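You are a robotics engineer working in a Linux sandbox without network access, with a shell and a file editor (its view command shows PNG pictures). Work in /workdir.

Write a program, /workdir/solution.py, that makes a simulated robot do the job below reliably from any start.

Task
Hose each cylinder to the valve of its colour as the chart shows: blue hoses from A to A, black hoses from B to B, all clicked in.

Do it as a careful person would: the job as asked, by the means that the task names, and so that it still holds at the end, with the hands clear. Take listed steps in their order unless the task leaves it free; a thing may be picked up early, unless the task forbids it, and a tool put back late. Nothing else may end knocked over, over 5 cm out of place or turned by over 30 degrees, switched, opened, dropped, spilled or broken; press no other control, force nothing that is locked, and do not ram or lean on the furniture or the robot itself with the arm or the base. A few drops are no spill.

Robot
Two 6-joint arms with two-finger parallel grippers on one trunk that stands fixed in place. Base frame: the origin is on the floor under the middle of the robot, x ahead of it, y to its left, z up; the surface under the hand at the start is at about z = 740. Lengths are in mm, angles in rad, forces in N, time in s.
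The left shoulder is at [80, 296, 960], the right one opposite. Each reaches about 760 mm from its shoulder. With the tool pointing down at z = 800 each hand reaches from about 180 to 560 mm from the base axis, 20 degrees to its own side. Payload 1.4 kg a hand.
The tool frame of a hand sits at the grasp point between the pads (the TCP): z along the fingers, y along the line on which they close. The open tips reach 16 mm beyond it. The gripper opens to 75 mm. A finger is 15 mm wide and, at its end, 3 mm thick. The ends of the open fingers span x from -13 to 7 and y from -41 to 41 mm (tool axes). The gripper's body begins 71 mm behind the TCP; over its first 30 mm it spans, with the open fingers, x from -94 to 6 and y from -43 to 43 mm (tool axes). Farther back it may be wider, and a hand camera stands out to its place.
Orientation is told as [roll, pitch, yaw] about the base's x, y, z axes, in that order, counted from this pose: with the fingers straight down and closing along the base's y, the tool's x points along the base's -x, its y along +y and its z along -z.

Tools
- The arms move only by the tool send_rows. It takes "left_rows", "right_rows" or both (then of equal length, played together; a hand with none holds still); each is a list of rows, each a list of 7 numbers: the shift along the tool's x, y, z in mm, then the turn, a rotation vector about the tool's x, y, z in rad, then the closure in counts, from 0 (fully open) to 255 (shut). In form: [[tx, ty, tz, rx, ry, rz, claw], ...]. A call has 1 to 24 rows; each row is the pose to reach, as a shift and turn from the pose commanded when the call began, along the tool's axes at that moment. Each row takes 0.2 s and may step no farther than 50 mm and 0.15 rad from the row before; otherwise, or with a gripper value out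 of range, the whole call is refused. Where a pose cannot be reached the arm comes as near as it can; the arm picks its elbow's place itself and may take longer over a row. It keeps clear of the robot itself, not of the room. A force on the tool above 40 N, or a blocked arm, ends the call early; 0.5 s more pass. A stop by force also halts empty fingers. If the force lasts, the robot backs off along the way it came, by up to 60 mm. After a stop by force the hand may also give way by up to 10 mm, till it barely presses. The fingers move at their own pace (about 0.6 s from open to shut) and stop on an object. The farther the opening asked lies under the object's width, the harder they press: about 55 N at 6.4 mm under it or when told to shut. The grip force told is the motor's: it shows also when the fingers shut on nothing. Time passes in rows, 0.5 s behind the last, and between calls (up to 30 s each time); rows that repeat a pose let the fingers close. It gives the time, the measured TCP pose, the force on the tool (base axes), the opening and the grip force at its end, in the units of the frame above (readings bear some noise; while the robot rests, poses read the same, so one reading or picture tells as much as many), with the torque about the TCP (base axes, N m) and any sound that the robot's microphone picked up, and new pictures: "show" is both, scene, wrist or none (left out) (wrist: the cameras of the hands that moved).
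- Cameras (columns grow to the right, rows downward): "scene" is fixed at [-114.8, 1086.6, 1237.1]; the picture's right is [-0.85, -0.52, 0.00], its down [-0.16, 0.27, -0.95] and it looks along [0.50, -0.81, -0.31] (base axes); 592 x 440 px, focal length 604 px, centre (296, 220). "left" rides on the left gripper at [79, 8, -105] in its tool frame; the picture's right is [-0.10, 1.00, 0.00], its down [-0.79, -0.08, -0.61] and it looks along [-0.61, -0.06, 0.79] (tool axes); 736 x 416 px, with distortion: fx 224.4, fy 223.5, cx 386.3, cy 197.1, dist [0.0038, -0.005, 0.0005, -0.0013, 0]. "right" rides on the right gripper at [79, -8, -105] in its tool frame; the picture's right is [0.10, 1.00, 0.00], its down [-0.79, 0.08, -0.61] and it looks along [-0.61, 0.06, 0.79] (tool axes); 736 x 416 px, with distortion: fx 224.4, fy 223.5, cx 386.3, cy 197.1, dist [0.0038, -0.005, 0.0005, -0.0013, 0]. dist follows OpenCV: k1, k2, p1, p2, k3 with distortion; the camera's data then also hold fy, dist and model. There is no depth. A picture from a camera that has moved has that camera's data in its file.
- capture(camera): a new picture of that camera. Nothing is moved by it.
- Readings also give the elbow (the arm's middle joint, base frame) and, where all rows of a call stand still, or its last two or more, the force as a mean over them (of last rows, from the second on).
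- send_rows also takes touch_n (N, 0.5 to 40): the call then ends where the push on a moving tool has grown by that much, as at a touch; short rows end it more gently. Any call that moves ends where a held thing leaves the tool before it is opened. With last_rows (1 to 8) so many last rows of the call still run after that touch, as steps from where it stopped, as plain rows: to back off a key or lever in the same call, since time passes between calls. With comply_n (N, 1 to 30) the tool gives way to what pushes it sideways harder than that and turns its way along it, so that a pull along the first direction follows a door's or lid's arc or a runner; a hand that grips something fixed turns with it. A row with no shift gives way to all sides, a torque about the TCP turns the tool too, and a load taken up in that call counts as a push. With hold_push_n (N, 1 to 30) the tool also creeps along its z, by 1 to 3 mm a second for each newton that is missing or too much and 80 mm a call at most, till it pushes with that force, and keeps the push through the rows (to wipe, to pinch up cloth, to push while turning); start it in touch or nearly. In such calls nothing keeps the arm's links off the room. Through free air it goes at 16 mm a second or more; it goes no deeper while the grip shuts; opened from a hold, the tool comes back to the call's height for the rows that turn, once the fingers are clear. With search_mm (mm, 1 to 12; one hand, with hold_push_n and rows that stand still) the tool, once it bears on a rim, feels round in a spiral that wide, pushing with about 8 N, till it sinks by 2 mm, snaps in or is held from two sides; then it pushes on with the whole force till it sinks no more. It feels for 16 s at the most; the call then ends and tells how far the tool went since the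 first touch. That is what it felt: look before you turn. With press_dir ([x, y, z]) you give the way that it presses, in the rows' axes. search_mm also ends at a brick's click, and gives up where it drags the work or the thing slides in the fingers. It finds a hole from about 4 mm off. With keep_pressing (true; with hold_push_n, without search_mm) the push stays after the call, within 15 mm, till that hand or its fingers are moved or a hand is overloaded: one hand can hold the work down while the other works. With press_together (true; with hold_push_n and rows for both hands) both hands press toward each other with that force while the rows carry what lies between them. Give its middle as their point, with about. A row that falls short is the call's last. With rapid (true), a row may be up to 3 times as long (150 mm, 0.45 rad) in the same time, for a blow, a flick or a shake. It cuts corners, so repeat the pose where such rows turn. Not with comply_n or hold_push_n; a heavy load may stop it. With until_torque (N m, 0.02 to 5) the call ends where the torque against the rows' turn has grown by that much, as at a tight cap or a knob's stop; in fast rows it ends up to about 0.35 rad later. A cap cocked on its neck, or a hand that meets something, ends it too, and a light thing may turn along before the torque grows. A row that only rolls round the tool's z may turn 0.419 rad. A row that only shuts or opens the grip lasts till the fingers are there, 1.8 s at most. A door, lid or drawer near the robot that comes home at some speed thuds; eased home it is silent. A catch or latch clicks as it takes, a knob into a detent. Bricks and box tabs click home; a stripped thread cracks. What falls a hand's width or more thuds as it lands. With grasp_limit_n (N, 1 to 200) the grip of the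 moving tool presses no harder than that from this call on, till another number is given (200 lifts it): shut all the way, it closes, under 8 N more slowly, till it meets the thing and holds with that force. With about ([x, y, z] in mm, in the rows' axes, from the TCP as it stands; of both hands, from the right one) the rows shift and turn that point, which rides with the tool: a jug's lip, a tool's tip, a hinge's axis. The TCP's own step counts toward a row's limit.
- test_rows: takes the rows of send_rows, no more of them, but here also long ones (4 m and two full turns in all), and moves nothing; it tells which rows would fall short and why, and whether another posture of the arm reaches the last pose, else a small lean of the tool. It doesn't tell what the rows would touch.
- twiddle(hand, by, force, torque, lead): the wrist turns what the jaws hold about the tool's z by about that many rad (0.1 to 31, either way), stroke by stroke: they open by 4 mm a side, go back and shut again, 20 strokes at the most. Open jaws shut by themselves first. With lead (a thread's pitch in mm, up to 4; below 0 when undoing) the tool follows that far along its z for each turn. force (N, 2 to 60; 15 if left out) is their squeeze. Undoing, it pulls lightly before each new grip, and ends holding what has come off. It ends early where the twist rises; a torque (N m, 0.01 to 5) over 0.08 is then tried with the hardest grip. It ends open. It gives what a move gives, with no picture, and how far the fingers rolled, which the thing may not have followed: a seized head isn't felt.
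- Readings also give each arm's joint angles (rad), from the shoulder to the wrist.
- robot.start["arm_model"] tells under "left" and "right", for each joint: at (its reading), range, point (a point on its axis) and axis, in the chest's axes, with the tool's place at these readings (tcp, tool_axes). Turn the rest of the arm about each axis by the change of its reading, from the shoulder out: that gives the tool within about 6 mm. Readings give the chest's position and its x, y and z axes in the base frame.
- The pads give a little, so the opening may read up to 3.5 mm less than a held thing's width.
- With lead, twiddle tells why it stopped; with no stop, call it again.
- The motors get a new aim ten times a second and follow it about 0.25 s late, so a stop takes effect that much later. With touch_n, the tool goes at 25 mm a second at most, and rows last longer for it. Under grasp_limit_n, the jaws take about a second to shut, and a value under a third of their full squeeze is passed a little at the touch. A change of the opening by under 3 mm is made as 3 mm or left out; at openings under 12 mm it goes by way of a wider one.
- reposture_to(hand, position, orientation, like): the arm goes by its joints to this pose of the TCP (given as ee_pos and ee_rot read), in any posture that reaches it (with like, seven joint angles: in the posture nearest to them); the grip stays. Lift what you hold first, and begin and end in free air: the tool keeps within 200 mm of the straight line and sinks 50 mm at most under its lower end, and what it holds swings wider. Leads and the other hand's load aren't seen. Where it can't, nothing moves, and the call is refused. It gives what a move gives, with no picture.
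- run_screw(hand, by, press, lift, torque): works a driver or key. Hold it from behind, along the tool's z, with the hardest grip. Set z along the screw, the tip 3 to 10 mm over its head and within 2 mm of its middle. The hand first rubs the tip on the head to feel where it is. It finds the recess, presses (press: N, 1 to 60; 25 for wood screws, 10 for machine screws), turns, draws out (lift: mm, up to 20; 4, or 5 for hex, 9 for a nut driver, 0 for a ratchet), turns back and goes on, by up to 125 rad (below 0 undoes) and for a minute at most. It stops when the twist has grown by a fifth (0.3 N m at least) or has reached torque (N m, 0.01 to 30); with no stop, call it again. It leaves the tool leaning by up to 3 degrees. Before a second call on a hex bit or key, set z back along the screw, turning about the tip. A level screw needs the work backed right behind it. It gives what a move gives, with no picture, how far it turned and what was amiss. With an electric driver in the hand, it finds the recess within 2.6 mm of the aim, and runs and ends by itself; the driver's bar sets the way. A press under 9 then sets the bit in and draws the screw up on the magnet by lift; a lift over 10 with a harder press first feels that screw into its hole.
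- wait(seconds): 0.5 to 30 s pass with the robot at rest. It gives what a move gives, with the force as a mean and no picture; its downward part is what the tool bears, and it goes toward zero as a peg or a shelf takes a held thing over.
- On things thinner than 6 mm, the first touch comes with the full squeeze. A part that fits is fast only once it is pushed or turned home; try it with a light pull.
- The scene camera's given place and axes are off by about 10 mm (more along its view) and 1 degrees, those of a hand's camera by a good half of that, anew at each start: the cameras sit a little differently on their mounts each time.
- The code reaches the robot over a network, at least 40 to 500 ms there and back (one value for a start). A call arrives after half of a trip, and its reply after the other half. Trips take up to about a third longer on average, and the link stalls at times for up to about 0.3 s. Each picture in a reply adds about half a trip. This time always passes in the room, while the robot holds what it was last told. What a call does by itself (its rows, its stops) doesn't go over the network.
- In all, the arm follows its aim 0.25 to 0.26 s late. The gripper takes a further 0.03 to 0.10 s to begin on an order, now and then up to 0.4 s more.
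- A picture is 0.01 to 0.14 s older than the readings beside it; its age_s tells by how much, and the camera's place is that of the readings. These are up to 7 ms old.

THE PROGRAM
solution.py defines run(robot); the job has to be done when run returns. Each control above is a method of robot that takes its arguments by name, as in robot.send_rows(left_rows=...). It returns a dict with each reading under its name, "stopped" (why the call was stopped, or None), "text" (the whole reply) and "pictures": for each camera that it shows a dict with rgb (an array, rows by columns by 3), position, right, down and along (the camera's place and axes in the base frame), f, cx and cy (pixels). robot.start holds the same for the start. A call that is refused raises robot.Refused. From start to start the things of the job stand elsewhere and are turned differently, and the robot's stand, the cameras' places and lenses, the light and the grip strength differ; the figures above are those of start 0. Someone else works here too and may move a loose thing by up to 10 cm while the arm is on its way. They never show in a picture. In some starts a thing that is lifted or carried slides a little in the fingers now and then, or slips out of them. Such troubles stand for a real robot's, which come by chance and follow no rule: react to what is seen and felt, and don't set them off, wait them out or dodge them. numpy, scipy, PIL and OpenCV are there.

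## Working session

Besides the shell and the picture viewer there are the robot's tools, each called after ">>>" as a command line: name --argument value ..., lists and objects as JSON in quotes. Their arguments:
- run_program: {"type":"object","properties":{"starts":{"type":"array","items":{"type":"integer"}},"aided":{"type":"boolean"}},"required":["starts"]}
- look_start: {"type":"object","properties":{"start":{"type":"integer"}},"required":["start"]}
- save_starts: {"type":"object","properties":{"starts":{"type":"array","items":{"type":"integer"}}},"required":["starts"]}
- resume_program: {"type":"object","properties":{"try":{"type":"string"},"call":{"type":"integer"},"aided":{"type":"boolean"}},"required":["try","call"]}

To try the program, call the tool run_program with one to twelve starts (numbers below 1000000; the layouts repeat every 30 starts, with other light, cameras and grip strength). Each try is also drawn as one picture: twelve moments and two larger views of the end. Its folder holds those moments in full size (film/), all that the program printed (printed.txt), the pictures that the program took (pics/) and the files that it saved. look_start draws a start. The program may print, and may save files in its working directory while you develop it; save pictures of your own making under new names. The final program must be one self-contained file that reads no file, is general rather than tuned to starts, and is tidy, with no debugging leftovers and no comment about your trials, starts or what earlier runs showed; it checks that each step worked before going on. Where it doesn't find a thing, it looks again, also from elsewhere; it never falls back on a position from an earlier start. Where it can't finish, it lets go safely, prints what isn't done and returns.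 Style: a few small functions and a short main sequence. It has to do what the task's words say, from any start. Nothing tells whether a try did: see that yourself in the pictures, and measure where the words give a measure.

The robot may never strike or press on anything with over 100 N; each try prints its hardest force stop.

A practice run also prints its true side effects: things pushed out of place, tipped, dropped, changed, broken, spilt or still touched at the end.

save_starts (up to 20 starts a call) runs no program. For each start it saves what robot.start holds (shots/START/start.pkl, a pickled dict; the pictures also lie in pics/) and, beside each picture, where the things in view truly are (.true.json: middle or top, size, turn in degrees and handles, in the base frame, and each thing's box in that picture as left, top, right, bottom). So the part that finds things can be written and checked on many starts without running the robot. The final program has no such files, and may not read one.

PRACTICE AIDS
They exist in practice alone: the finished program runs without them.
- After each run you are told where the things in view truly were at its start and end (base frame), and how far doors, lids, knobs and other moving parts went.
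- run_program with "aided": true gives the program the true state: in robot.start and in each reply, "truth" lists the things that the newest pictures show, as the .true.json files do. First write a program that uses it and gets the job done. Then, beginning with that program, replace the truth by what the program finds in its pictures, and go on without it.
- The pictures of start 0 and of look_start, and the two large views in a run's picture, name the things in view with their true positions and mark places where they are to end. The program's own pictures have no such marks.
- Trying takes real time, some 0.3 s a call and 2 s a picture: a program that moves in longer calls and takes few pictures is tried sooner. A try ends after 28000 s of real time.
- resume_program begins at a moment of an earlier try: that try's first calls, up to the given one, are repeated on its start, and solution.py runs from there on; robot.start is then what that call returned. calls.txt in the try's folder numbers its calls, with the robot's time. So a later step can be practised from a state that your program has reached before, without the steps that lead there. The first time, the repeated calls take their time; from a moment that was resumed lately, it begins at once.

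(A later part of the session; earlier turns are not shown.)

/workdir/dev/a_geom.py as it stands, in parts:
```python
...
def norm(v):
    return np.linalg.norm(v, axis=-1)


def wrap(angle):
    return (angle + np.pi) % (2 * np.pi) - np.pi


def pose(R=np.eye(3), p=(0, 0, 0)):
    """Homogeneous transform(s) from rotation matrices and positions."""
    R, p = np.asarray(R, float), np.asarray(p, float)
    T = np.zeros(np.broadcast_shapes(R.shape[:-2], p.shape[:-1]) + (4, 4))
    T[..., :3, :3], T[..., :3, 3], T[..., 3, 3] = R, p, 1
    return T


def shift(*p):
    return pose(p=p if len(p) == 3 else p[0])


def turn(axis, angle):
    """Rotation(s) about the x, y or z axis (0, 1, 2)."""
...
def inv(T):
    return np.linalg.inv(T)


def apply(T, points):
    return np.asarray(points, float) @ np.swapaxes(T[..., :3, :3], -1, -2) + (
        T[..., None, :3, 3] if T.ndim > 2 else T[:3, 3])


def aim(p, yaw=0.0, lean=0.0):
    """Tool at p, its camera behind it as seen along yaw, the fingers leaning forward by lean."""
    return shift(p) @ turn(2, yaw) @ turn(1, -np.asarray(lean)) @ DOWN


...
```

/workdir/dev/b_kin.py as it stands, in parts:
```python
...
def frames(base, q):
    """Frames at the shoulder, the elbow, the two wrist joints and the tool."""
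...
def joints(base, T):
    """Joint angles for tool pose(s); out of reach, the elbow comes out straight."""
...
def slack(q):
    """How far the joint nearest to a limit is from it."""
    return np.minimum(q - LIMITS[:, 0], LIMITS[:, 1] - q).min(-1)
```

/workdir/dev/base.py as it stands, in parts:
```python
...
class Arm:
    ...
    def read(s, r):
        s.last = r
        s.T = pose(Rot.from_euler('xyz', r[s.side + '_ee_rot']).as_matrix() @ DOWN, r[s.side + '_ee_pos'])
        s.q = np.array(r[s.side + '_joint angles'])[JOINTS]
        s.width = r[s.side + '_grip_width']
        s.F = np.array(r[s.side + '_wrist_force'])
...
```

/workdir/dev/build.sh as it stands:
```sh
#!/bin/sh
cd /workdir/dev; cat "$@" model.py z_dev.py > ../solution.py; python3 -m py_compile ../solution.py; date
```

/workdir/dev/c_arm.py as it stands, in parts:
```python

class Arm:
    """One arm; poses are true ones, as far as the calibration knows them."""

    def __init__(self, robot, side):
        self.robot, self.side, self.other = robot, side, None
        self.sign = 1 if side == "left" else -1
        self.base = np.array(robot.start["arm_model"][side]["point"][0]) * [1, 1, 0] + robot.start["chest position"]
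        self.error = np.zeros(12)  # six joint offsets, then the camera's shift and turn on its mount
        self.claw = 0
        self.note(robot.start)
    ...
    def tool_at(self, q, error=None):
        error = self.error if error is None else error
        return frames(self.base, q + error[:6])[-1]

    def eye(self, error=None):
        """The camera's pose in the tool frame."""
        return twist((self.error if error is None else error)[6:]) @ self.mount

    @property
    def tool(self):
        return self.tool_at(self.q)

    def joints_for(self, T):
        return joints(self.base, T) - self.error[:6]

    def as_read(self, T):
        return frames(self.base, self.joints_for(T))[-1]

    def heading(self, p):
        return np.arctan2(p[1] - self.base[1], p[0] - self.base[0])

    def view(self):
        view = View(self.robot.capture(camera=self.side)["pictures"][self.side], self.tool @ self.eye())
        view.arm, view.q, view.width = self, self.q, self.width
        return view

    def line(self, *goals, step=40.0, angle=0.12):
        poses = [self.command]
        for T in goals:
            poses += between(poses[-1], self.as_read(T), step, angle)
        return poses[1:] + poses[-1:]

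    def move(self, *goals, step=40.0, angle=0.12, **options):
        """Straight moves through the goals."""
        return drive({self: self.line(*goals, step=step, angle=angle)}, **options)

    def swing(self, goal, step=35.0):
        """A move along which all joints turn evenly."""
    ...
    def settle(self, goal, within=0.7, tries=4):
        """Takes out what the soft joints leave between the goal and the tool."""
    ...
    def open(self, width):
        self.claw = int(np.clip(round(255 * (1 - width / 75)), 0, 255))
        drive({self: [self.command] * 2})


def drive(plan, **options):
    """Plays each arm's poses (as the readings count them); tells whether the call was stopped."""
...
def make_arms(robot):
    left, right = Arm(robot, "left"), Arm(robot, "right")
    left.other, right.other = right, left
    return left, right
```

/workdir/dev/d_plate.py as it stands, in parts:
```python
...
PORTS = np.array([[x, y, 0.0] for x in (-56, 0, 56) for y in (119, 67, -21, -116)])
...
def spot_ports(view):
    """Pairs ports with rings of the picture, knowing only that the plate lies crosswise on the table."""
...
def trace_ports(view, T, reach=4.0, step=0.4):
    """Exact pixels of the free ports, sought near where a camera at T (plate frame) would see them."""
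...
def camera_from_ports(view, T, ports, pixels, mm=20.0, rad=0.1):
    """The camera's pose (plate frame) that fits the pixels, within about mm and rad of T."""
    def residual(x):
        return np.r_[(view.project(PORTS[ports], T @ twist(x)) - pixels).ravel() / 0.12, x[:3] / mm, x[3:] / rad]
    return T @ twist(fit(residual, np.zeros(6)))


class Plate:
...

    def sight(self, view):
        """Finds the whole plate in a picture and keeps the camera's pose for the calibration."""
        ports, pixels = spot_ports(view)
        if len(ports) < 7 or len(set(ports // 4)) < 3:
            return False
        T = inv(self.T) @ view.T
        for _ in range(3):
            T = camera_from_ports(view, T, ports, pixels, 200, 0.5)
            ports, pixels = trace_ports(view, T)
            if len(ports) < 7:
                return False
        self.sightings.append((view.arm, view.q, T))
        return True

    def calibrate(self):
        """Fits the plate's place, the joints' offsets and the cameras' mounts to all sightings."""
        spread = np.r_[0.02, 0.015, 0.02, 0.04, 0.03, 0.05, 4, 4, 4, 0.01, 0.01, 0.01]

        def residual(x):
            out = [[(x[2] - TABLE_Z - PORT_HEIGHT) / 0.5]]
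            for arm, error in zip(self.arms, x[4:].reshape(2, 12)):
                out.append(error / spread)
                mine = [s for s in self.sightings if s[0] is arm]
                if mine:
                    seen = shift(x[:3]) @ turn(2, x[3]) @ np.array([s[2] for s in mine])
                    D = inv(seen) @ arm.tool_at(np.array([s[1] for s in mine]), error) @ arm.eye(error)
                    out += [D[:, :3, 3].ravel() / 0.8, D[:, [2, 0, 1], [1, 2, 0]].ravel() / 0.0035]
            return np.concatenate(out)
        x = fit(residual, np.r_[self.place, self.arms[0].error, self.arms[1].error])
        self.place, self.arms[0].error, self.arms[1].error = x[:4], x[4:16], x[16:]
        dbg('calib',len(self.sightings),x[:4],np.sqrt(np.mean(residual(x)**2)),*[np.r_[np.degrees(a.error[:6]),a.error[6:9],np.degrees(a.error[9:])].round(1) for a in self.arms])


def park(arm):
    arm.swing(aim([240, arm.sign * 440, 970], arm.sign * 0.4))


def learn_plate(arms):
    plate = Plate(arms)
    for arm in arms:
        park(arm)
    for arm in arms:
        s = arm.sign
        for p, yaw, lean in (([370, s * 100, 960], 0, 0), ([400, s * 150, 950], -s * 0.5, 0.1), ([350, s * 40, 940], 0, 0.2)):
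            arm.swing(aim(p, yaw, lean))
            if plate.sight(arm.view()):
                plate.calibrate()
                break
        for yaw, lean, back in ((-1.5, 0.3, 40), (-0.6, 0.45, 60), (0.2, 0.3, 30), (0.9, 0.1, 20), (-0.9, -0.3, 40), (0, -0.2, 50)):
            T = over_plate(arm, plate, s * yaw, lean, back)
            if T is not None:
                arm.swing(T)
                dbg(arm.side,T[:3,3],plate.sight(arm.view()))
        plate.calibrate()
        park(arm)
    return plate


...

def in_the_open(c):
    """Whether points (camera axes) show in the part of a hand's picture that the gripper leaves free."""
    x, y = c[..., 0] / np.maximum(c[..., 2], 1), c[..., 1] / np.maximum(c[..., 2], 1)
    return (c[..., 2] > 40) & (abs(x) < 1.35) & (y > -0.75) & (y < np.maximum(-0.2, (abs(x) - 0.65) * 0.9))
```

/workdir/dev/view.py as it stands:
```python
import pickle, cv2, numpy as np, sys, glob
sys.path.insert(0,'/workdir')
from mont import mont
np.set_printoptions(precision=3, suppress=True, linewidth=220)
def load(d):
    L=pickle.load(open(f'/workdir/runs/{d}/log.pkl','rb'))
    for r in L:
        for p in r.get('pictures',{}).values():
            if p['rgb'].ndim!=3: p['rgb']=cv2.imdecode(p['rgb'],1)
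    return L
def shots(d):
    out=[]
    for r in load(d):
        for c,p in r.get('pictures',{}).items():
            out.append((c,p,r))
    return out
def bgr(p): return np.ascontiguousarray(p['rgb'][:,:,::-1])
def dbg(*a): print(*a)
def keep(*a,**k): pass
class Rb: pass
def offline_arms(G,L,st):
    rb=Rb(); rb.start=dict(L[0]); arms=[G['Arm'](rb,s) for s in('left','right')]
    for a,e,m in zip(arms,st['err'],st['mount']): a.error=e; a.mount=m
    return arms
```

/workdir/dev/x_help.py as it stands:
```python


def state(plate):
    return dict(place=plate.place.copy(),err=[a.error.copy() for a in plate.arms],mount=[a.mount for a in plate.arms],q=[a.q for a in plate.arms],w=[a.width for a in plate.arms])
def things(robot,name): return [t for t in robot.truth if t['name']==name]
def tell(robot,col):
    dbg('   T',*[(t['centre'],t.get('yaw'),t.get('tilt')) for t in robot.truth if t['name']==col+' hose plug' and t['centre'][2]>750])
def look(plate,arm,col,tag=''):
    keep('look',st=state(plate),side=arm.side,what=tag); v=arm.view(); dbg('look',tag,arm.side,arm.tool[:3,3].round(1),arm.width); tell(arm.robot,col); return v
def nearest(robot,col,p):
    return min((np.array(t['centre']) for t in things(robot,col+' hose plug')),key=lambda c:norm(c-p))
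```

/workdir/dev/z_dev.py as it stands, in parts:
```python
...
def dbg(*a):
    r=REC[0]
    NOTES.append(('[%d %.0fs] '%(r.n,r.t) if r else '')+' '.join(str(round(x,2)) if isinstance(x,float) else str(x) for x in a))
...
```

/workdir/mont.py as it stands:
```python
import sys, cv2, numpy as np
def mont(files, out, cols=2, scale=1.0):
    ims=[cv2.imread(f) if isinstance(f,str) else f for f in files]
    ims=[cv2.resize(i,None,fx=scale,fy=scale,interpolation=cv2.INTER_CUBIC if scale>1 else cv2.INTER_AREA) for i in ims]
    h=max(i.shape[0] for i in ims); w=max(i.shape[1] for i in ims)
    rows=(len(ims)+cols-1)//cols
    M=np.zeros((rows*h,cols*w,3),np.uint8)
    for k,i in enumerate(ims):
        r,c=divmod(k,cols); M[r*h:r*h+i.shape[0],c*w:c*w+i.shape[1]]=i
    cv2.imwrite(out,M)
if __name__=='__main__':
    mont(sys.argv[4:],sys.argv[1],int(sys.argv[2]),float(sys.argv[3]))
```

```bash
cd /workdir; cut -c1-250 runs/015_start17/notes.txt | tail -12; cd dev; cat > t11.py <<'EOF'
from view import *
exec(open('a_geom.py').read()); exec(open('b_kin.py').read())
def jac(base,q):
    T=frames(base,q)[-1]; J=[]
    for e in np.eye(6):
        U=frames(base,q+1e-5*e)[-1]; J.append(np.r_[(U[:3,3]-T[:3,3])/1000,Rotation.from_matrix(U[:3,:3]@T[:3,:3].T).as_rotvec()]/1e-5)
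    return np.array(J).T
X=[];Y=[]
for r in load('015_start17'):
    if r.get('tag')=='k':
        tau=-jac(r['base'],r['q']).T@np.r_[r['F'],r['M']]; lag=r['qc']-r['q']; X.append(tau);Y.append(lag)
        print(r['side'][0],r['F'],tau.round(2),(lag*1000).round().astype(int))
X=np.array(X);Y=np.array(Y); print((X*X).sum(0)/(X*Y).sum(0))
EOF
python3 t11.py | sed 's/  */ /g'
```

```text
[65 124s] rep [-0.375 -0.335  0.661  0.     0.008  0.001]
[66 125s] after [ 0.429 -0.058  0.335  0.002  0.004 -0.   ]
[67 126s] rep [ 2.49   0.866  1.944 -0.002  0.008 -0.001]
[68 128s] after [ 2.507  0.768  1.935 -0.002  0.008 -0.001]
[69 129s] rep [ 2.257  0.63   1.844 -0.     0.006 -0.001]
[70 130s] after [ 2.239  0.728  1.853 -0.     0.006 -0.001]
cpu 0
l [-3.4 2.5 8.9] [ 0.12 2.27 0.22 0.29 0.02 -0.05] [ 1 23 0 -17 -5 -3]
l [-7. 6. 16.4] [ 0.15 3.96 -0.18 0.32 0.05 0.01] [ 3 43 -2 -33 -6 -3]
l [-10.6 10.5 24.2] [-0.19 5.57 -0.86 0.24 -0.14 0.05] [ 3 63 -8 -42 -7 -3]
l [-0.9 1.4 4.3] [-0.15 1.22 0.32 0.13 0.16 -0.02] [ 2 14 3 -15 -5 -4]
l [-2.5 3.4 6.9] [-0.33 1.59 -0.21 -0.17 0.24 -0.14] [ 1 31 2 -30 3 -5]
l [-3.1 7. 12.8] [-1.13 3.17 0.03 -0.06 0.27 -0.12] [ -9 42 -1 -34 25 -12]
l [-5.3 10. 18.5] [-1.4 4.49 -0.2 -0.16 0.53 -0.2 ] [-15 57 -1 -48 37 -11]
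l [-5.6 12.6 23.6] [-2.08 5.91 0.16 -0.01 0.55 -0.25] [-17 74 -3 -62 42 -14]
l [0.2 0.2 1. ] [-0.13 0.38 0.23 0.04 -0.06 -0.01] [ 2 5 1 -3 1 -2]
l [0.1 0.6 5.1] [-0.18 1.71 0.86 -0.03 -0.06 0.04] [ 2 17 4 -18 1 -2]
l [-1.7 0.7 6.6] [ 0.21 2.01 0.63 -0.3 0.12 -0.02] [ 3 29 7 -33 1 -2]
l [-2. 1.1 10.1] [ 0.19 3.18 1.16 -0.33 0.08 0.01] [ 3 41 9 -47 1 -1]
l [-3.4 3.2 14.8] [-0.06 4.32 1.05 -0.89 -0.07 0.09] [ 3 54 11 -62 0 -1]
l [-4.1 3.3 16.4] [ 0.13 4.82 1.18 -0.95 0.02 0.1 ] [ 3 67 12 -76 1 1]
l [-5. 2.7 20.2] [ 0.51 6.11 1.84 -0.95 0.2 0.05] [ 3 81 12 -90 1 3]
l [-5.9 4.8 23.3] [ 0.18 6.79 1.57 -1.44 0.03 0.17] [ 3 90 21 -114 1 5]
r [-3.1 -3. 5.5] [ 0.06 1.04 -0.64 -0.18 0.04 0.01] [-3 13 1 -8 5 1]
r [-4.9 -4.5 9.6] [-0. 2.08 -0.65 -0.04 0.03 -0.02] [ -1 34 -2 -24 3 0]
r [-10. -9.3 19.9] [ 0.01 4.31 -1.34 -0.04 0.01 0.01] [ -1 52 -8 -31 3 1]
r [ 0.9 -0.9 0.1] [ 0.52 0.05 0.09 0.03 0.25 -0.03] [ 0 4 3 -2 1 2]
r [-0.2 -1.7 3.5] [0.44 0.99 0.28 0.11 0.02 0. ] [ -1 17 2 -12 3 4]
r [-3.9 -5. 8.1] [ 0.35 1.62 -0.83 -0.42 -0.29 0.11] [ 2 31 -1 -19 -8 8]
r [-4.7 -7.4 14.5] [ 0.82 3.48 -0.27 -0.15 -0.49 0.15] [ 9 46 1 -38 -26 7]
r [ -5.1 -10.7 19.3] [ 1.63 4.72 -0.17 -0.09 -0.54 0.19] [ 18 58 -2 -47 -44 11]
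r [ -6. -14.3 24.8] [ 2.35 6.1 -0.17 -0.06 -0.64 0.18] [ 27 71 -3 -56 -64 14]
r [0.3 0.4 0.3] [-0.03 0.19 0.25 0.11 -0.01 0.01] [-1 2 10 -8 -3 0]
r [-0.3 0.9 3.7] [-0.32 1.39 0.91 0.16 -0.13 0.05] [ -1 11 7 -13 -1 2]
r [-2.2 -1.5 6. ] [-0.11 1.63 0.15 -0.52 -0.04 -0.02] [ -1 24 9 -28 -1 1]
r [-2. -2.2 9.4] [ 0.13 2.79 0.7 -0.53 0.08 -0.05] [ -1 36 14 -45 -3 0]
r [-2.4 -1.7 12. ] [-0.12 3.69 1.22 -0.5 -0.06 -0.03] [ -1 49 15 -60 -3 0]
r [-3.8 -3.3 15.7] [-0.05 4.66 1.16 -0.88 -0.02 -0.09] [ -1 62 16 -74 -3 0]
r [-5.1 -3.8 18.7] [-0.24 5.48 1.24 -1.13 -0.08 -0.1 ] [ -1 75 17 -88 -3 -1]
r [-5.2 -4.2 22.9] [-0.15 6.81 1.84 -1.24 -0.04 -0.14] [ -1 88 20 -105 -4 -4]
r [-4.8 -3.9 24.5] [-0.07 7.41 2.29 -1.18 -0.02 -0.08] [ 0 100 24 -124 -4 -4]
[104.657 77.723 101.99 12.25 14.93 21.341]
```

```bash
cd /workdir/dev; cat > t12.py <<'EOF'
from view import *
import json
exec(open('a_geom.py').read()); exec(open('b_kin.py').read())
AL=np.radians(53)
for s in range(30):
    T={}
    for f in glob.glob(f'../shots/{s}/pics/*.true.json'):
        for t in json.load(open(f))['things']:
            if 'plug' in t['name']: T[tuple(t['centre'])]=t
    out=[]
    for col,sg in(('blue',1),('black',-1)):
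        base=np.array([60,300*sg,960.]); o=[]
        for t in sorted((t for t in T.values() if t['name'].startswith(col)),key=lambda t:t['centre'][0]):
            c=np.array(t['centre']); hd=np.radians(t['yaw']-sg*90)
            G=aim([*c[:2],755],wrap(hd+np.pi),AL-np.pi/2)
            sl=slack(joints(base,np.array([G,shift(0,0,50)@G]))).min()
            o.append('%d,%d,%d%s'%(c[0],c[1],t['yaw'],'' if sl>0.08 else '*'))
        out.append(' '.join(o))
    print(s,' | '.join(out))
EOF
python3 t12.py
```

```text
0 353,297,-20 390,288,-32 483,310,-12 505,306,-29* 567,303,3 623,305,0* | 337,-149,-30* 391,-180,-30* 468,-244,-9 529,-254,-9
1 282,140,-20 338,209,17 340,119,-20 398,227,17 550,242,3 612,246,3* | 287,-129,-39* 335,-168,-39* 405,-292,-14 465,-306,-14
2 238,199,18 297,218,18 366,252,-3 428,249,-3 520,227,2 582,229,2 | 237,-196,-17 293,-306,13 296,-214,-17 354,-292,13
3 257,100,-24 314,75,-24 408,245,-27 463,216,-27 504,292,-17* 563,273,-17* | 267,-238,6 328,-231,6 423,-322,4 485,-317,4
4 277,166,-6 338,159,-7 405,261,-11 466,249,-11 576,297,10 637,307,10* | 374,-208,-18 433,-227,-18 473,-220,5 535,-215,5
5 353,361,-33 396,322,-36 467,313,21 512,322,13 573,337,16 632,354,16* | 367,-192,-19 407,-159,-6 434,-214,-22 469,-161,-5
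6 288,267,-3 350,263,-3 393,315,-6 455,308,-6 479,245,20 537,267,20 | 302,-217,-12 363,-229,-12 401,-233,-8 462,-242,-8
7 239,247,17 299,265,17 375,275,-7 437,267,-7 554,148,22* 612,171,22* | 203,-162,-3 265,-165,-3 378,-325,18 422,-319,26
8 334,381,9 336,289,6 395,391,9 398,295,5 561,317,-19* 620,296,-19* | 229,-81,-10* 291,-92,-9* 361,-219,7 423,-211,7
9 280,200,-7 342,192,-7 467,191,1 529,192,1 609,195,12 670,207,12* | 363,-335,-3 425,-338,-3 439,-256,0 501,-257,0
10 266,234,-15 325,217,-15 365,281,-14 425,265,-14 510,232,-30* 563,201,-30* | 247,-275,-29 301,-306,-29 377,-258,-28 431,-287,-28
11 247,258,-37 280,226,-44 354,209,8 413,211,8 502,202,-17 562,184,-18* | 203,-245,2 265,-246,2 372,-277,134 378,-299,97*
12 376,469,-26* 418,446,-31* 475,421,-177 499,428,-135* 612,396,23* 669,421,23* | 290,-36,-15* 350,-52,-15* 453,-151,19 506,-133,22
13 305,240,11 366,251,10 450,300,4 512,305,4 559,248,-8* 621,240,-8* | 330,-205,-10 391,-216,-10 447,-274,-6 509,-280,-6
14 206,273,148 231,264,-174 348,218,27 404,246,26 448,264,4 510,268,4 | 232,-310,-4 282,-227,-19 290,-312,-3 341,-248,-19
15 335,184,-15 394,168,-15 476,252,-24 532,226,-24* 647,240,-33* 699,206,-33* | 323,-239,-4 385,-244,-4 478,-280,25* 534,-254,25*
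16 248,342,-8 309,333,-8 349,323,2 411,325,2 447,357,-6 509,351,-6* | 200,-177,25 243,-160,32 322,-148,-30* 349,-153,-16*
17 352,263,34 404,297,34 453,276,-3 515,273,-3 638,298,-8* 700,290,-8* | 340,-219,-15 400,-235,-15 465,-218,-11 526,-229,-11
18 305,304,34 356,338,34 405,336,27 460,364,27 512,301,-15* 572,285,-15* | 264,-155,-31* 317,-187,-31* 424,-185,-23* 481,-209,-23
19 279,114,1 341,116,1 465,233,33* 517,266,33* 563,204,1 625,204,1* | 360,-295,-26 416,-322,-26 457,-265,13 517,-252,13
20 237,176,-22 294,153,-22 360,220,-8 421,212,-8 499,234,19 558,254,19 | 231,-210,-12 292,-223,-12 308,-317,20 367,-296,20
21 313,341,18 372,360,18 472,369,1 534,371,1* 626,393,-6* 688,387,-6* | 346,-85,-33* 398,-119,-33* 470,-192,16 496,-182,35*
22 291,286,29 345,315,29 393,305,-12 454,292,-12 546,355,-19* 605,335,-19* | 256,-204,0 318,-204,0 428,-150,-6 489,-155,-7
23 331,106,-2 393,104,-2 463,155,25* 519,181,25* 632,108,-24* 689,83,-24* | 360,-352,0 422,-352,0 479,-318,-4 541,-322,-4
24 180,298,-9 241,288,-9 372,328,-30 426,297,-30 476,324,-30* 530,293,-30* | 212,-123,-7* 273,-131,-7 306,-219,11 366,-206,12
25 347,148,-16 404,136,-20 522,153,180* 542,162,-143* 596,177,19 655,197,19* | 319,-277,22 376,-253,22 458,-347,-122* 493,-321,-169
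26 257,313,-15 317,297,-15 345,374,26 401,401,26 522,399,-2* 584,397,-2* | 252,-57,30 306,-26,30 369,-112,-16* 429,-129,-16*
27 313,231,-9 375,221,-9 408,247,1 470,248,1 540,250,-10 601,239,-10* | 232,-263,-12 293,-276,-12 386,-260,-8 448,-269,-8
28 351,347,-1 396,265,25 413,346,-1 452,291,25 503,308,17 563,326,17 | 331,-182,-16 391,-199,-16 469,-175,22 525,-158,24*
29 372,261,23 437,289,29 473,190,32* 526,222,32* 600,251,20 658,272,20* | 335,-231,18 394,-212,18 444,-280,5 506,-276,6
```

```bash
cd /workdir/dev; cat > t13.py <<'EOF'
from view import *
exec(open('a_geom.py').read()); exec(open('b_kin.py').read())
BALLS=[(2,[[-130,0,55,48],[-65,0,40,48],[0,0,0,48],[0,0,-70,35],[36,0,-70,35],[73,0,-70,35]]),
 (4,[[-44,0,-166,35],[-44,0,-120,38],[-75,35,-80,22],[-75,-35,-80,22],[-15,35,-80,22],[-15,-35,-80,22],[-85,45,-60,10],[-85,-45,-60,10],[-25,0,-35,30],[0,0,0,18],[45,0,-122,10],[92,0,-122,22]])]
def balls(base,T):
    q=joints(base,T); F=frames(base,q)
    return np.concatenate([apply(F[k],np.array(b)[:,:3]) for k,b in BALLS],-2),slack(q)
RAD=np.concatenate([np.array(b)[:,3] for k,b in BALLS])
bl,br=np.array([60,300,960.]),np.array([60,-300,960.])
def plat(B): 
    d=np.maximum(np.stack([B[...,0]-125,B[...,2]-890],-1),0); return (norm(d)-RAD).min(-1)
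AL=np.radians(52)
for xs in(255,330):
  for lam,r,dz,gs in((0.55,88,-138,(-42,0,42)),(0.2,97,-180,(-32,0,32))):
    for g in np.radians(gs):
        res=[]
        for ph in np.radians(np.arange(-150,1,10)):
            c=np.array([xs,0,812.]); d=np.array([np.cos(ph+g),np.sin(ph+g),0])
            H=aim(c-r*d-[0,0,dz],ph,lam); BH,sH=balls(bl,H)
            plug=shift(c)@turn(2,ph+g)@turn(1,np.radians(16))
            pt=np.radians(np.arange(0,151,10))
            T=plug@turn(2,pt-ph-g)@aim([-5,0,8],0,AL); BT,sT=balls(br,T)
            cl=(norm(BT[:,:,None]-BH[None,None])-RAD[:,None]-RAD).min((1,2))
            sc=np.minimum.reduce([cl,plat(BT),np.full(len(cl),plat(BH)),sT*200,np.full(len(cl),sH*200),(BT[...,2]-740-RAD).min(-1)+25])
            res.append((round(sc.max()),round(np.degrees(ph)),round(np.degrees(pt[sc.argmax()])),round(cl[sc.argmax()])))
        print(xs,lam,round(np.degrees(g)),sorted(res)[::-1][:5])
EOF
python3 t13.py
```

```text
255 0.55 -42 [(58, -60, 130, 63), (58, -70, 120, 63), (58, -80, 120, 58), (53, -50, 130, 70), (53, -90, 120, 53)]
255 0.55 0 [(59, -110, 130, 59), (59, -120, 120, 59), (58, -20, 100, 59), (57, -100, 130, 65), (56, -10, 110, 59)]
255 0.55 42 [(58, -60, 110, 63), (56, -30, 130, 58), (56, -50, 110, 58), (55, -40, 120, 58), (53, -20, 130, 53)]
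255 0.2 -32 [(60, -80, 130, 83), (58, -70, 130, 88), (53, -60, 130, 94), (53, -90, 120, 83), (48, -50, 130, 101)]
255 0.2 0 [(57, -20, 100, 84), (52, -30, 110, 96), (52, -90, 130, 96), (52, -100, 130, 89), (49, -10, 100, 70)]
255 0.2 32 [(64, -40, 100, 69), (63, -50, 100, 83), (57, -30, 130, 60), (53, -60, 110, 94), (48, -70, 110, 101)]
330 0.55 -42 [(58, -70, 120, 63), (58, -80, 110, 63), (58, -90, 110, 58), (53, -60, 120, 70), (53, -100, 110, 53)]
330 0.55 0 [(59, 0, 120, 59), (59, -10, 110, 59), (59, -20, 100, 59), (59, -30, 90, 59), (57, -110, 120, 65)]
330 0.55 42 [(58, -40, 120, 58), (58, -50, 120, 63), (58, -60, 110, 63), (58, -70, 100, 63), (57, -80, 90, 63)]
330 0.2 -32 [(53, 0, 90, 85), (53, -70, 120, 94), (51, -10, 90, 91), (48, -60, 120, 101), (47, -20, 100, 105)]
330 0.2 0 [(63, -30, 90, 84), (60, -20, 90, 73), (54, -40, 90, 89), (52, -10, 70, 53), (48, -50, 100, 103)]
330 0.2 32 [(67, -50, 90, 78), (65, -60, 90, 83), (58, -40, 120, 58), (57, -70, 90, 88), (48, -80, 100, 101)]
```

```bash
cd /workdir/dev; python3 - <<'EOF'
s=open('c_arm.py').read()
s=s.replace('''class Arm:
    """One arm;''','''# Balls (x, y, z, radius) that cover an arm: in the frame of the wrist, then in that of the tool.
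WRIST_BALLS = np.array([[-130, 0, 55, 48], [-65, 0, 40, 48], [0, 0, 0, 48], [0, 0, -70, 35], [36, 0, -70, 35],
                        [73, 0, -70, 35]])
TOOL_BALLS = np.array([[-44, 0, -166, 35], [-44, 0, -120, 38], [-75, 30, -85, 20], [-75, -30, -85, 20],
                       [-15, 30, -85, 20], [-15, -30, -85, 20], [-85, 40, -62, 8], [-85, -40, -62, 8],
                       [-20, 0, -35, 26], [0, 0, 0, 14], [45, 0, -122, 10], [90, 0, -116, 18]])
RADII = np.r_[WRIST_BALLS[:, 3], TOOL_BALLS[:, 3]]
PLATFORM = np.array([[-500, -500, 815], [130, 500, 895]])


class Arm:
    """One arm;''')
s=s.replace('''    def view(self):''','''    def balls(self, T):
        wrist = frames(self.base, joints(self.base, T))[2]
        return np.concatenate([apply(wrist, WRIST_BALLS[:, :3]), apply(T, TOOL_BALLS[:, :3])], -2)

    def room(self, T, boxes=(), other=None):
        """Millimetres left at pose(s) T to the other arm, the platform and the boxes; a joint limit counts alike."""
        mine, theirs = self.balls(T), self.other.balls(self.other.tool if other is None else other)
        gaps = [(norm(mine[..., None, :] - theirs) - RADII).min(-1)]
        gaps += [norm(mine - np.clip(mine, *box)) for box in (PLATFORM, *boxes)]
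        return np.minimum((np.min(gaps, 0) - RADII).min(-1), 200 * slack(self.joints_for(T)))

    def view(self):''')
open('c_arm.py','w').write(s)
s=open('d_plate.py').read()
a=s.index("    def sight(self, view):")
s=s[:a]+'''    @property
    def boxes(self):
        """The blocks on the plate, and the chart behind it."""
        return self.place[:3] + np.array([[[-76, -150, -40], [76, 185, 0]], [[165, -240, -40], [400, 240, 260]]])

    def sight(self, view):
        """Finds the plate in a picture and keeps the camera's pose for the calibration."""
        T = inv(self.T) @ view.T
        known = sum(s[0] is view.arm for s in self.sightings) > 2
        ports, pixels = trace_ports(view, T, 9.0, 0.6) if known else spot_ports(view)
        for _ in range(3):
            if len(ports) < (5 if known else 7) or len(set(ports // 4)) < (2 if known else 3):
                return False
            T = camera_from_ports(view, T, ports, pixels, 200, 0.5)
            ports, pixels = trace_ports(view, T)
        self.sightings.append((view.arm, view.q, T))
        keep('sight',side=view.arm.side,q=view.q,T=T,ports=ports,base=view.arm.base,mount=view.arm.mount)
        return True

'''+s[s.index("    def calibrate(self):"):]
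a=s.index("        for yaw, lean, back in")
s=s[:a]+'''        for yaw, lean in ((-1.5, 0.3), (-0.6, 0.45), (0.2, 0.3), (1.0, -0.5), (1.5, -0.6), (-0.9, -0.3), (-1.6, 0.8),
                          (-1.0, 0.9), (-0.5, 0.9), (0, 0.9), (-0.7, 1.1)):
            T = over_plate(arm, plate, s * yaw, lean)
            if T is not None:
                arm.swing(T)
                ok=plate.sight(arm.view())
                dbg(arm.side,yaw,lean,T[:3,3],ok)
                plate.calibrate()
        park(arm)
    return plate


def over_plate(arm, plate, yaw, lean):
    """A reachable pose of this yaw and lean whose camera has the ports in the open part of its picture."""
    spots = np.stack(np.meshgrid(np.arange(-220, 80, 20), np.arange(-260, 261, 20), [100, 130, 160, 200]), -1)
    T = aim(apply(plate.T, spots.reshape(-1, 3)), yaw, lean)
    eye = inv(plate.T) @ T @ arm.eye()
    c = apply(inv(eye), PORTS)
    seen = (in_the_open(c) & (eye[:, 2:3, 3] > 0.35 * norm(c))).sum(1)
    score = np.where(arm.room(T, plate.boxes) > 30, seen - norm(c).mean(1) / 50, -99)
    return T[score.argmax()] if score.max() > 2 else None


'''+s[s.index("def in_the_open"):]
s=s.replace("        dbg('calib',len(self.sightings)","        if len(self.sightings)>18: dbg('calib',len(self.sightings)")
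open('d_plate.py','w').write(s)
EOF
cat > e12.py <<'EOF'
AL=np.radians(53)
def best(arm,T,boxes=()):
    r=arm.room(T,boxes); return T[r.argmax()],r.max()
def run(robot):
    L,R=arms=make_arms(robot)
    plate=learn_plate(arms)
    keep('cal',st=state(plate))
    for P,Q,col in((L,R,'blue'),(R,L,'black')):
        s=P.sign
        P.open(28)
        for x in(300,480):
            P.swing(aim([x,plate.place[1]+s*270,940],-s*1.57,-0.1)); look(plate,P,col,'survey')
        for t in sorted(things(robot,col+' hose plug'),key=lambda t:t['centre'][0]):
            hd=np.radians(t['yaw']-s*90); d=np.array([np.cos(hd),np.sin(hd),0]); c=np.array(t['centre'])
            G=aim([*(c-7*d)[:2],755.3],wrap(hd+np.pi),AL-np.pi/2)
            if P.room(np.array([G,shift(0,0,90)@G])).min()>15: break
        else: park(P); continue
        P.swing(shift(0,0,90)@G); look(plate,P,col,'pre90'); P.move(shift(0,0,30)@G); P.settle(shift(0,0,30)@G); look(plate,P,col,'pre30')
        P.move(G,step=12); P.settle(G,1,2); look(plate,P,col,'at'); dbg(P.force)
        P.open(0); look(plate,P,col,'held')
        if P.width<10: P.open(30); P.move(shift(0,0,100)@G); park(P); continue
        P.move(shift(0,0,250)@G,step=25)
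        c=np.array([plate.place[0]-150,0,815]); hp=P.heading(c); dp=np.array([np.cos(hp),np.sin(hp),0])
        P.swing(aim(c-90*dp+[0,0,220],hp,0.35),step=20)
        P.move(aim(c-90*dp+[0,0,160],hp,0.35),step=15); look(plate,P,col,'present'); Q.open(36)
        for yaw in(1.0,1.7):
            yaw*=s; d=np.array([np.cos(yaw),np.sin(yaw),0])
            T=aim(c-110*d+[0,0,50],yaw,0.8); dbg('room',Q.room(T,plate.boxes)); Q.swing(T); look(plate,Q,col,'far')
        look(plate,P,col,'present')
        g=nearest(robot,col,c); out=np.arctan2(*(g-P.tool[:3,3])[1::-1]); dbg('hang',g-P.tool[:3,3],np.degrees(out-hp))
        if norm(g-c)>90: continue
        F=shift(g)@turn(2,out)@turn(1,np.radians(17))@turn(2,-out)
        for yaw in(1.2,2.0):
            T=F@turn(2,s*yaw)@aim([-60,0,35],0,0.7); dbg('room',Q.room(T,plate.boxes)); Q.move(T); look(plate,Q,col,'side')
        G,r=best(Q,F@turn(2,s*np.arange(0.9,2.0,0.1))@aim([-6,0,7],0,AL),plate.boxes); dbg('grip room',r,G[:3,3])
        N=G@shift(35*np.cos(AL),0,-35*np.sin(AL))
        Q.move(N); Q.settle(N); look(plate,Q,col,'near')
        Q.move(G,step=12); Q.settle(G,1,2); look(plate,Q,col,'at')
        Q.open(0); look(plate,Q,col,'held'); robot.capture(camera='scene')
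        Q.move(shift(0,0,70)@Q.tool,step=20)
        pv,pc=apply(plate.T,PORTS[[0,10] if s>0 else [1,11]])
        A=aim(pv+[-15,20,120],L.heading(pv),AL); B=aim(pc+[-15,-20,120],R.heading(pc),AL)
        drive({L:L.line(A,step=20),R:R.line(B,step=20)})
        look(plate,L,col,'over'); look(plate,R,col,'over'); robot.capture(camera='scene')
        keep('both',st=state(plate))
        if s>0:
            drive({L:L.line(aim([c[0],110,850],-1,AL),step=20),R:R.line(aim([c[0],-80,850],1,AL),step=20)})
            Q.open(30); Q.move(Q.tool@shift(20,0,-60)); park(Q)
            P.swing(aim([300,450,960],0.5,0),step=20); P.move(aim([300,500,780],0.5,0),step=20); P.open(30); P.move(aim([300,500,900],0.5,0)); park(P)
EOF
./build.sh a_geom.py b_kin.py c_arm.py d_plate.py x_help.py e12.py
```

```text
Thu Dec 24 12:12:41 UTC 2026
```

>>> run_program --starts '[32,43,47,39,57,36]' --aided true

```text
start 32: the program ran to its end; ended at 220 s after 154 calls; force stops 0; side effects: air black hose0 a is still touched; air black hose0 is still touched; air black hose0 b does not stay where it was left; picture: runs/016_start32/film.png
truly, at the start (base frame, mm): blue air hose middle [237.0, 303.0, 744.0]; blue hose plug middle [238.0, 200.0, 746.0], turned 18.0 degrees; blue hose plug middle [297.0, 218.0, 746.0], turned 18.0 degrees; blue air hose middle [401.0, 349.0, 744.0]; blue hose plug middle [366.0, 252.0, 746.0], turned -3.0 degrees; blue hose plug middle [428.0, 249.0, 746.0], turned -3.0 degrees; blue air hose middle [547.0, 327.0, 744.0]; blue hose plug middle [520.0, 227.0, 746.0], turned 2.0 degrees; blue hose plug middle [582.0, 230.0, 746.0], turned 2.0 degrees; black air hose middle [238.0, -300.0, 744.0]; black hose plug middle [237.0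, -196.0, 746.0], turned -17.0 degrees; black hose plug middle [296.0, -214.0, 747.0], turned -17.0 degrees; black air hose middle [345.0, -395.0, 744.0]; black hose plug middle [294.0, -306.0, 746.0], turned 13.0 degrees; black hose plug middle [354.0, -292.0, 746.0], turned 13.0 degrees; black air hose middle [473.0, -432.0, 744.0]
truly, at the end (base frame, mm): blue air hose middle [421.0, 575.0, 744.0]; blue hose plug middle [331.0, 507.0, 747.0], turned -35.0 degrees; blue hose plug middle [408.0, 477.0, 746.0], turned -30.0 degrees; blue air hose middle [401.0, 349.0, 744.0]; blue hose plug middle [366.0, 252.0, 746.0], turned -3.0 degrees; blue hose plug middle [427.0, 249.0, 746.0], turned -2.0 degrees; blue air hose middle [547.0, 327.0, 744.0]; blue hose plug middle [520.0, 227.0, 746.0], turned 2.0 degrees; blue hose plug middle [582.0, 230.0, 746.0], turned 2.0 degrees; black air hose middle [444.0, -82.0, 936.0]; black hose plug middle [448.0, -155.0, 898.0], turned 112.0 degrees; black hose plug middle [439.0, -80.0, 805.0], turned 103.0 degrees; black air hose middle [345.0, -395.0, 744.0]; black hose plug middle [294.0, -306.0, 746.0], turned 13.0 degrees; black hose plug middle [354.0, -292.0, 746.0], turned 13.0 degrees; black air hose middle [473.0, -432.0, 744.0]

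start 43: the program ran to its end; ended at 221 s after 121 calls; force stops 0; side effects: none; picture: runs/016_start43/film.png
truly, at the start (base frame, mm): blue air hose middle [317.0, 342.0, 744.0]; blue hose plug middle [305.0, 240.0, 746.0], turned 11.0 degrees; blue hose plug middle [366.0, 251.0, 746.0], turned 10.0 degrees; blue air hose middle [474.0, 401.0, 744.0]; blue hose plug middle [450.0, 300.0, 746.0], turned 4.0 degrees; blue hose plug middle [512.0, 305.0, 746.0], turned 4.0 degrees; blue air hose middle [603.0, 342.0, 744.0]; blue hose plug middle [559.0, 248.0, 746.0], turned -8.0 degrees; blue hose plug middle [621.0, 240.0, 746.0], turned -8.0 degrees; black air hose middle [343.0, -308.0, 744.0]; black hose plug middle [330.0, -205.0, 746.0], turned -10.0 degrees; black hose plug middle [391.0, -216.0, 746.0], turned -10.0 degrees; black air hose middle [468.0, -375.0, 744.0]; black hose plug middle [447.0, -274.0, 746.0], turned -6.0 degrees; black hose plug middle [509.0, -280.0, 746.0], turned -6.0 degrees; black air hose middle [706.0, -311.0, 744.0]
truly, at the end (base frame, mm): blue air hose middle [394.0, 584.0, 744.0]; blue hose plug middle [316.0, 514.0, 746.0], turned -28.0 degrees; blue hose plug middle [391.0, 475.0, 746.0], turned -18.0 degrees; blue air hose middle [474.0, 401.0, 744.0]; blue hose plug middle [450.0, 300.0, 746.0], turned 5.0 degrees; blue hose plug middle [512.0, 305.0, 746.0], turned 4.0 degrees; blue air hose middle [603.0, 342.0, 744.0]; blue hose plug middle [559.0, 248.0, 746.0], turned -8.0 degrees; blue hose plug middle [621.0, 240.0, 746.0], turned -8.0 degrees; black air hose middle [346.0, -309.0, 744.0]; black hose plug middle [329.0, -207.0, 746.0], turned -7.0 degrees; black hose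 plug middle [391.0, -216.0, 746.0], turned -10.0 degrees; black air hose middle [468.0, -375.0, 744.0]; black hose plug middle [447.0, -274.0, 746.0], turned -6.0 degrees; black hose plug middle [509.0, -280.0, 746.0], turned -6.0 degrees; black air hose middle [706.0, -311.0, 744.0]

start 47: the program ran to its end; ended at 146 s after 88 calls; force stops 0; side effects: none; picture: runs/016_start47/film.png
truly, at the start (base frame, mm): blue air hose middle [324.0, 362.0, 744.0]; blue hose plug middle [352.0, 263.0, 746.0], turned 34.0 degrees; blue hose plug middle [404.0, 297.0, 746.0], turned 34.0 degrees; blue air hose middle [489.0, 373.0, 744.0]; blue hose plug middle [453.0, 276.0, 746.0], turned -3.0 degrees; blue hose plug middle [515.0, 273.0, 746.0], turned -3.0 degrees; blue air hose middle [683.0, 391.0, 744.0]; blue hose plug middle [638.0, 298.0, 746.0], turned -8.0 degrees; blue hose plug middle [700.0, 290.0, 746.0], turned -8.0 degrees; black air hose middle [345.0, -322.0, 744.0]; black hose plug middle [340.0, -219.0, 746.0], turned -15.0 degrees; black hose plug middle [400.0, -235.0, 746.0], turned -15.0 degrees; black air hose middle [479.0, -319.0, 746.0]; black hose plug middle [465.0, -218.0, 746.0], turned -11.0 degrees; black hose plug middle [526.0, -229.0, 746.0], turned -11.0 degrees; black air hose middle [561.0, -393.0, 744.0]
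truly, at the end (base frame, mm): blue air hose middle [325.0, 362.0, 744.0]; blue hose plug middle [353.0, 262.0, 746.0], turned 32.0 degrees; blue hose plug middle [404.0, 297.0, 746.0], turned 33.0 degrees; blue air hose middle [489.0, 373.0, 744.0]; blue hose plug middle [453.0, 276.0, 746.0], turned -3.0 degrees; blue hose plug middle [515.0, 273.0, 746.0], turned -3.0 degrees; blue air hose middle [683.0, 391.0, 744.0]; blue hose plug middle [638.0, 298.0, 746.0], turned -8.0 degrees; blue hose plug middle [700.0, 290.0, 746.0], turned -8.0 degrees; black air hose middle [344.0, -323.0, 744.0]; black hose plug middle [331.0, -219.0, 746.0], turned -10.0 degrees; black hose plug middle [400.0, -235.0, 746.0], turned -15.0 degrees; black air hose middle [479.0, -319.0, 746.0]; black hose plug middle [465.0, -218.0, 746.0], turned -11.0 degrees; black hose plug middle [526.0, -229.0, 746.0], turned -11.0 degrees; black air hose middle [561.0, -393.0, 744.0]

start 39: the program ran to its end; ended at 222 s after 150 calls; force stops 0; side effects: air black hose0 a is still touched; air black hose0 is still touched; picture: runs/016_start39/film.png
truly, at the start (base frame, mm): blue air hose middle [323.0, 293.0, 744.0]; blue hose plug middle [280.0, 200.0, 746.0], turned -7.0 degrees; blue hose plug middle [342.0, 192.0, 746.0], turned -7.0 degrees; blue air hose middle [495.0, 290.0, 744.0]; blue hose plug middle [467.0, 191.0, 746.0], turned 1.0 degrees; blue hose plug middle [529.0, 192.0, 746.0], turned 1.0 degrees; blue air hose middle [619.0, 297.0, 744.0]; blue hose plug middle [609.0, 195.0, 746.0], turned 12.0 degrees; blue hose plug middle [670.0, 207.0, 746.0], turned 12.0 degrees; black air hose middle [390.0, -435.0, 744.0]; black hose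 plug middle [363.0, -335.0, 746.0], turned -3.0 degrees; black hose plug middle [425.0, -338.0, 746.0], turned -3.0 degrees; black air hose middle [469.0, -355.0, 744.0]; black hose plug middle [439.0, -256.0, 746.0], turned 0.0 degrees; black hose plug middle [501.0, -257.0, 746.0], turned 0.0 degrees; black air hose middle [632.0, -377.0, 744.0]
truly, at the end (base frame, mm): blue air hose middle [413.0, 565.0, 744.0]; blue hose plug middle [328.0, 505.0, 746.0], turned -35.0 degrees; blue hose plug middle [390.0, 461.0, 746.0], turned -30.0 degrees; blue air hose middle [496.0, 290.0, 744.0]; blue hose plug middle [467.0, 190.0, 746.0], turned 1.0 degrees; blue hose plug middle [529.0, 192.0, 746.0], turned 1.0 degrees; blue air hose middle [619.0, 297.0, 744.0]; blue hose plug middle [609.0, 195.0, 746.0], turned 12.0 degrees; blue hose plug middle [670.0, 207.0, 746.0], turned 12.0 degrees; black air hose middle [548.0, -83.0, 922.0]; black hose plug middle [545.0, -157.0, 887.0], turned 108.0 degrees; black hose plug middle [536.0, -83.0, 790.0], turned 96.0 degrees; black air hose middle [470.0, -355.0, 744.0]; black hose plug middle [439.0, -256.0, 746.0], turned 0.0 degrees; black hose plug middle [501.0, -257.0, 746.0], turned 0.0 degrees; black air hose middle [632.0, -377.0, 744.0]

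start 57: the program ran to its end; ended at 167 s after 121 calls; force stops 0; side effects: air black hose0 a is still touched; air black hose0 is still touched; picture: runs/016_start57/film.png
truly, at the start (base frame, mm): blue air hose middle [359.0, 323.0, 744.0]; blue hose plug middle [313.0, 231.0, 746.0], turned -9.0 degrees; blue hose plug middle [375.0, 221.0, 746.0], turned -9.0 degrees; blue air hose middle [437.0, 346.0, 744.0]; blue hose plug middle [408.0, 247.0, 746.0], turned 1.0 degrees; blue hose plug middle [470.0, 248.0, 746.0], turned 1.0 degrees; blue air hose middle [587.0, 342.0, 744.0]; blue hose plug middle [540.0, 250.0, 746.0], turned -10.0 degrees; blue hose plug middle [601.0, 239.0, 746.0], turned -10.0 degrees; black air hose middle [242.0, -366.0, 744.0]; black hose plug middle [232.0, -263.0, 746.0], turned -12.0 degrees; black hose plug middle [293.0, -276.0, 746.0], turned -12.0 degrees; black air hose middle [404.0, -362.0, 744.0]; black hose plug middle [386.0, -260.0, 746.0], turned -8.0 degrees; black hose plug middle [448.0, -269.0, 746.0], turned -8.0 degrees; black air hose middle [585.0, -366.0, 744.0]
truly, at the end (base frame, mm): blue air hose middle [359.0, 322.0, 744.0]; blue hose plug middle [314.0, 228.0, 746.0], turned -9.0 degrees; blue hose plug middle [375.0, 221.0, 746.0], turned -9.0 degrees; blue air hose middle [437.0, 346.0, 744.0]; blue hose plug middle [408.0, 247.0, 746.0], turned 1.0 degrees; blue hose plug middle [470.0, 248.0, 746.0], turned 1.0 degrees; blue air hose middle [587.0, 342.0, 744.0]; blue hose plug middle [540.0, 250.0, 746.0], turned -10.0 degrees; blue hose plug middle [601.0, 239.0, 746.0], turned -10.0 degrees; black air hose middle [498.0, -84.0, 927.0]; black hose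 plug middle [495.0, -156.0, 890.0], turned 110.0 degrees; black hose plug middle [491.0, -86.0, 796.0], turned 98.0 degrees; black air hose middle [404.0, -362.0, 744.0]; black hose plug middle [386.0, -260.0, 746.0], turned -8.0 degrees; black hose plug middle [448.0, -269.0, 746.0], turned -8.0 degrees; black air hose middle [585.0, -366.0, 744.0]

start 36: the program ran to its end; ended at 250 s after 155 calls; force stops 0; side effects: air black hose0 a is still touched; air black hose0 is still touched; picture: runs/016_start36/film.png
truly, at the start (base frame, mm): blue air hose middle [325.0, 363.0, 744.0]; blue hose plug middle [288.0, 266.0, 746.0], turned -3.0 degrees; blue hose plug middle [350.0, 263.0, 746.0], turned -3.0 degrees; blue air hose middle [434.0, 409.0, 744.0]; blue hose plug middle [393.0, 315.0, 746.0], turned -6.0 degrees; blue hose plug middle [455.0, 308.0, 746.0], turned -6.0 degrees; blue air hose middle [497.0, 352.0, 744.0]; blue hose plug middle [479.0, 245.0, 746.0], turned 20.0 degrees; blue hose plug middle [537.0, 267.0, 746.0], turned 20.0 degrees; black air hose middle [313.0, -319.0, 744.0]; black hose plug middle [302.0, -217.0, 746.0], turned -12.0 degrees; black hose plug middle [363.0, -229.0, 746.0], turned -12.0 degrees; black air hose middle [418.0, -335.0, 744.0]; black hose plug middle [401.0, -233.0, 746.0], turned -8.0 degrees; black hose plug middle [462.0, -242.0, 746.0], turned -8.0 degrees; black air hose middle [612.0, -356.0, 744.0]
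truly, at the end (base frame, mm): blue air hose middle [384.0, 574.0, 745.0]; blue hose plug middle [294.0, 503.0, 746.0], turned -31.0 degrees; blue hose plug middle [418.0, 463.0, 753.0], turned -1.0 degrees; blue air hose middle [434.0, 409.0, 744.0]; blue hose plug middle [393.0, 315.0, 746.0], turned -6.0 degrees; blue hose plug middle [455.0, 308.0, 746.0], turned -6.0 degrees; blue air hose middle [497.0, 352.0, 744.0]; blue hose plug middle [479.0, 245.0, 746.0], turned 21.0 degrees; blue hose plug middle [537.0, 267.0, 746.0], turned 20.0 degrees; black air hose middle [491.0, -29.0, 930.0]; black hose plug middle [496.0, -105.0, 895.0], turned 114.0 degrees; black hose plug middle [486.0, -26.0, 796.0], turned 101.0 degrees; black air hose middle [418.0, -335.0, 744.0]; black hose plug middle [401.0, -233.0, 746.0], turned -8.0 degrees; black hose plug middle [462.0, -242.0, 746.0], turned -8.0 degrees; black air hose middle [612.0, -356.0, 744.0]
```

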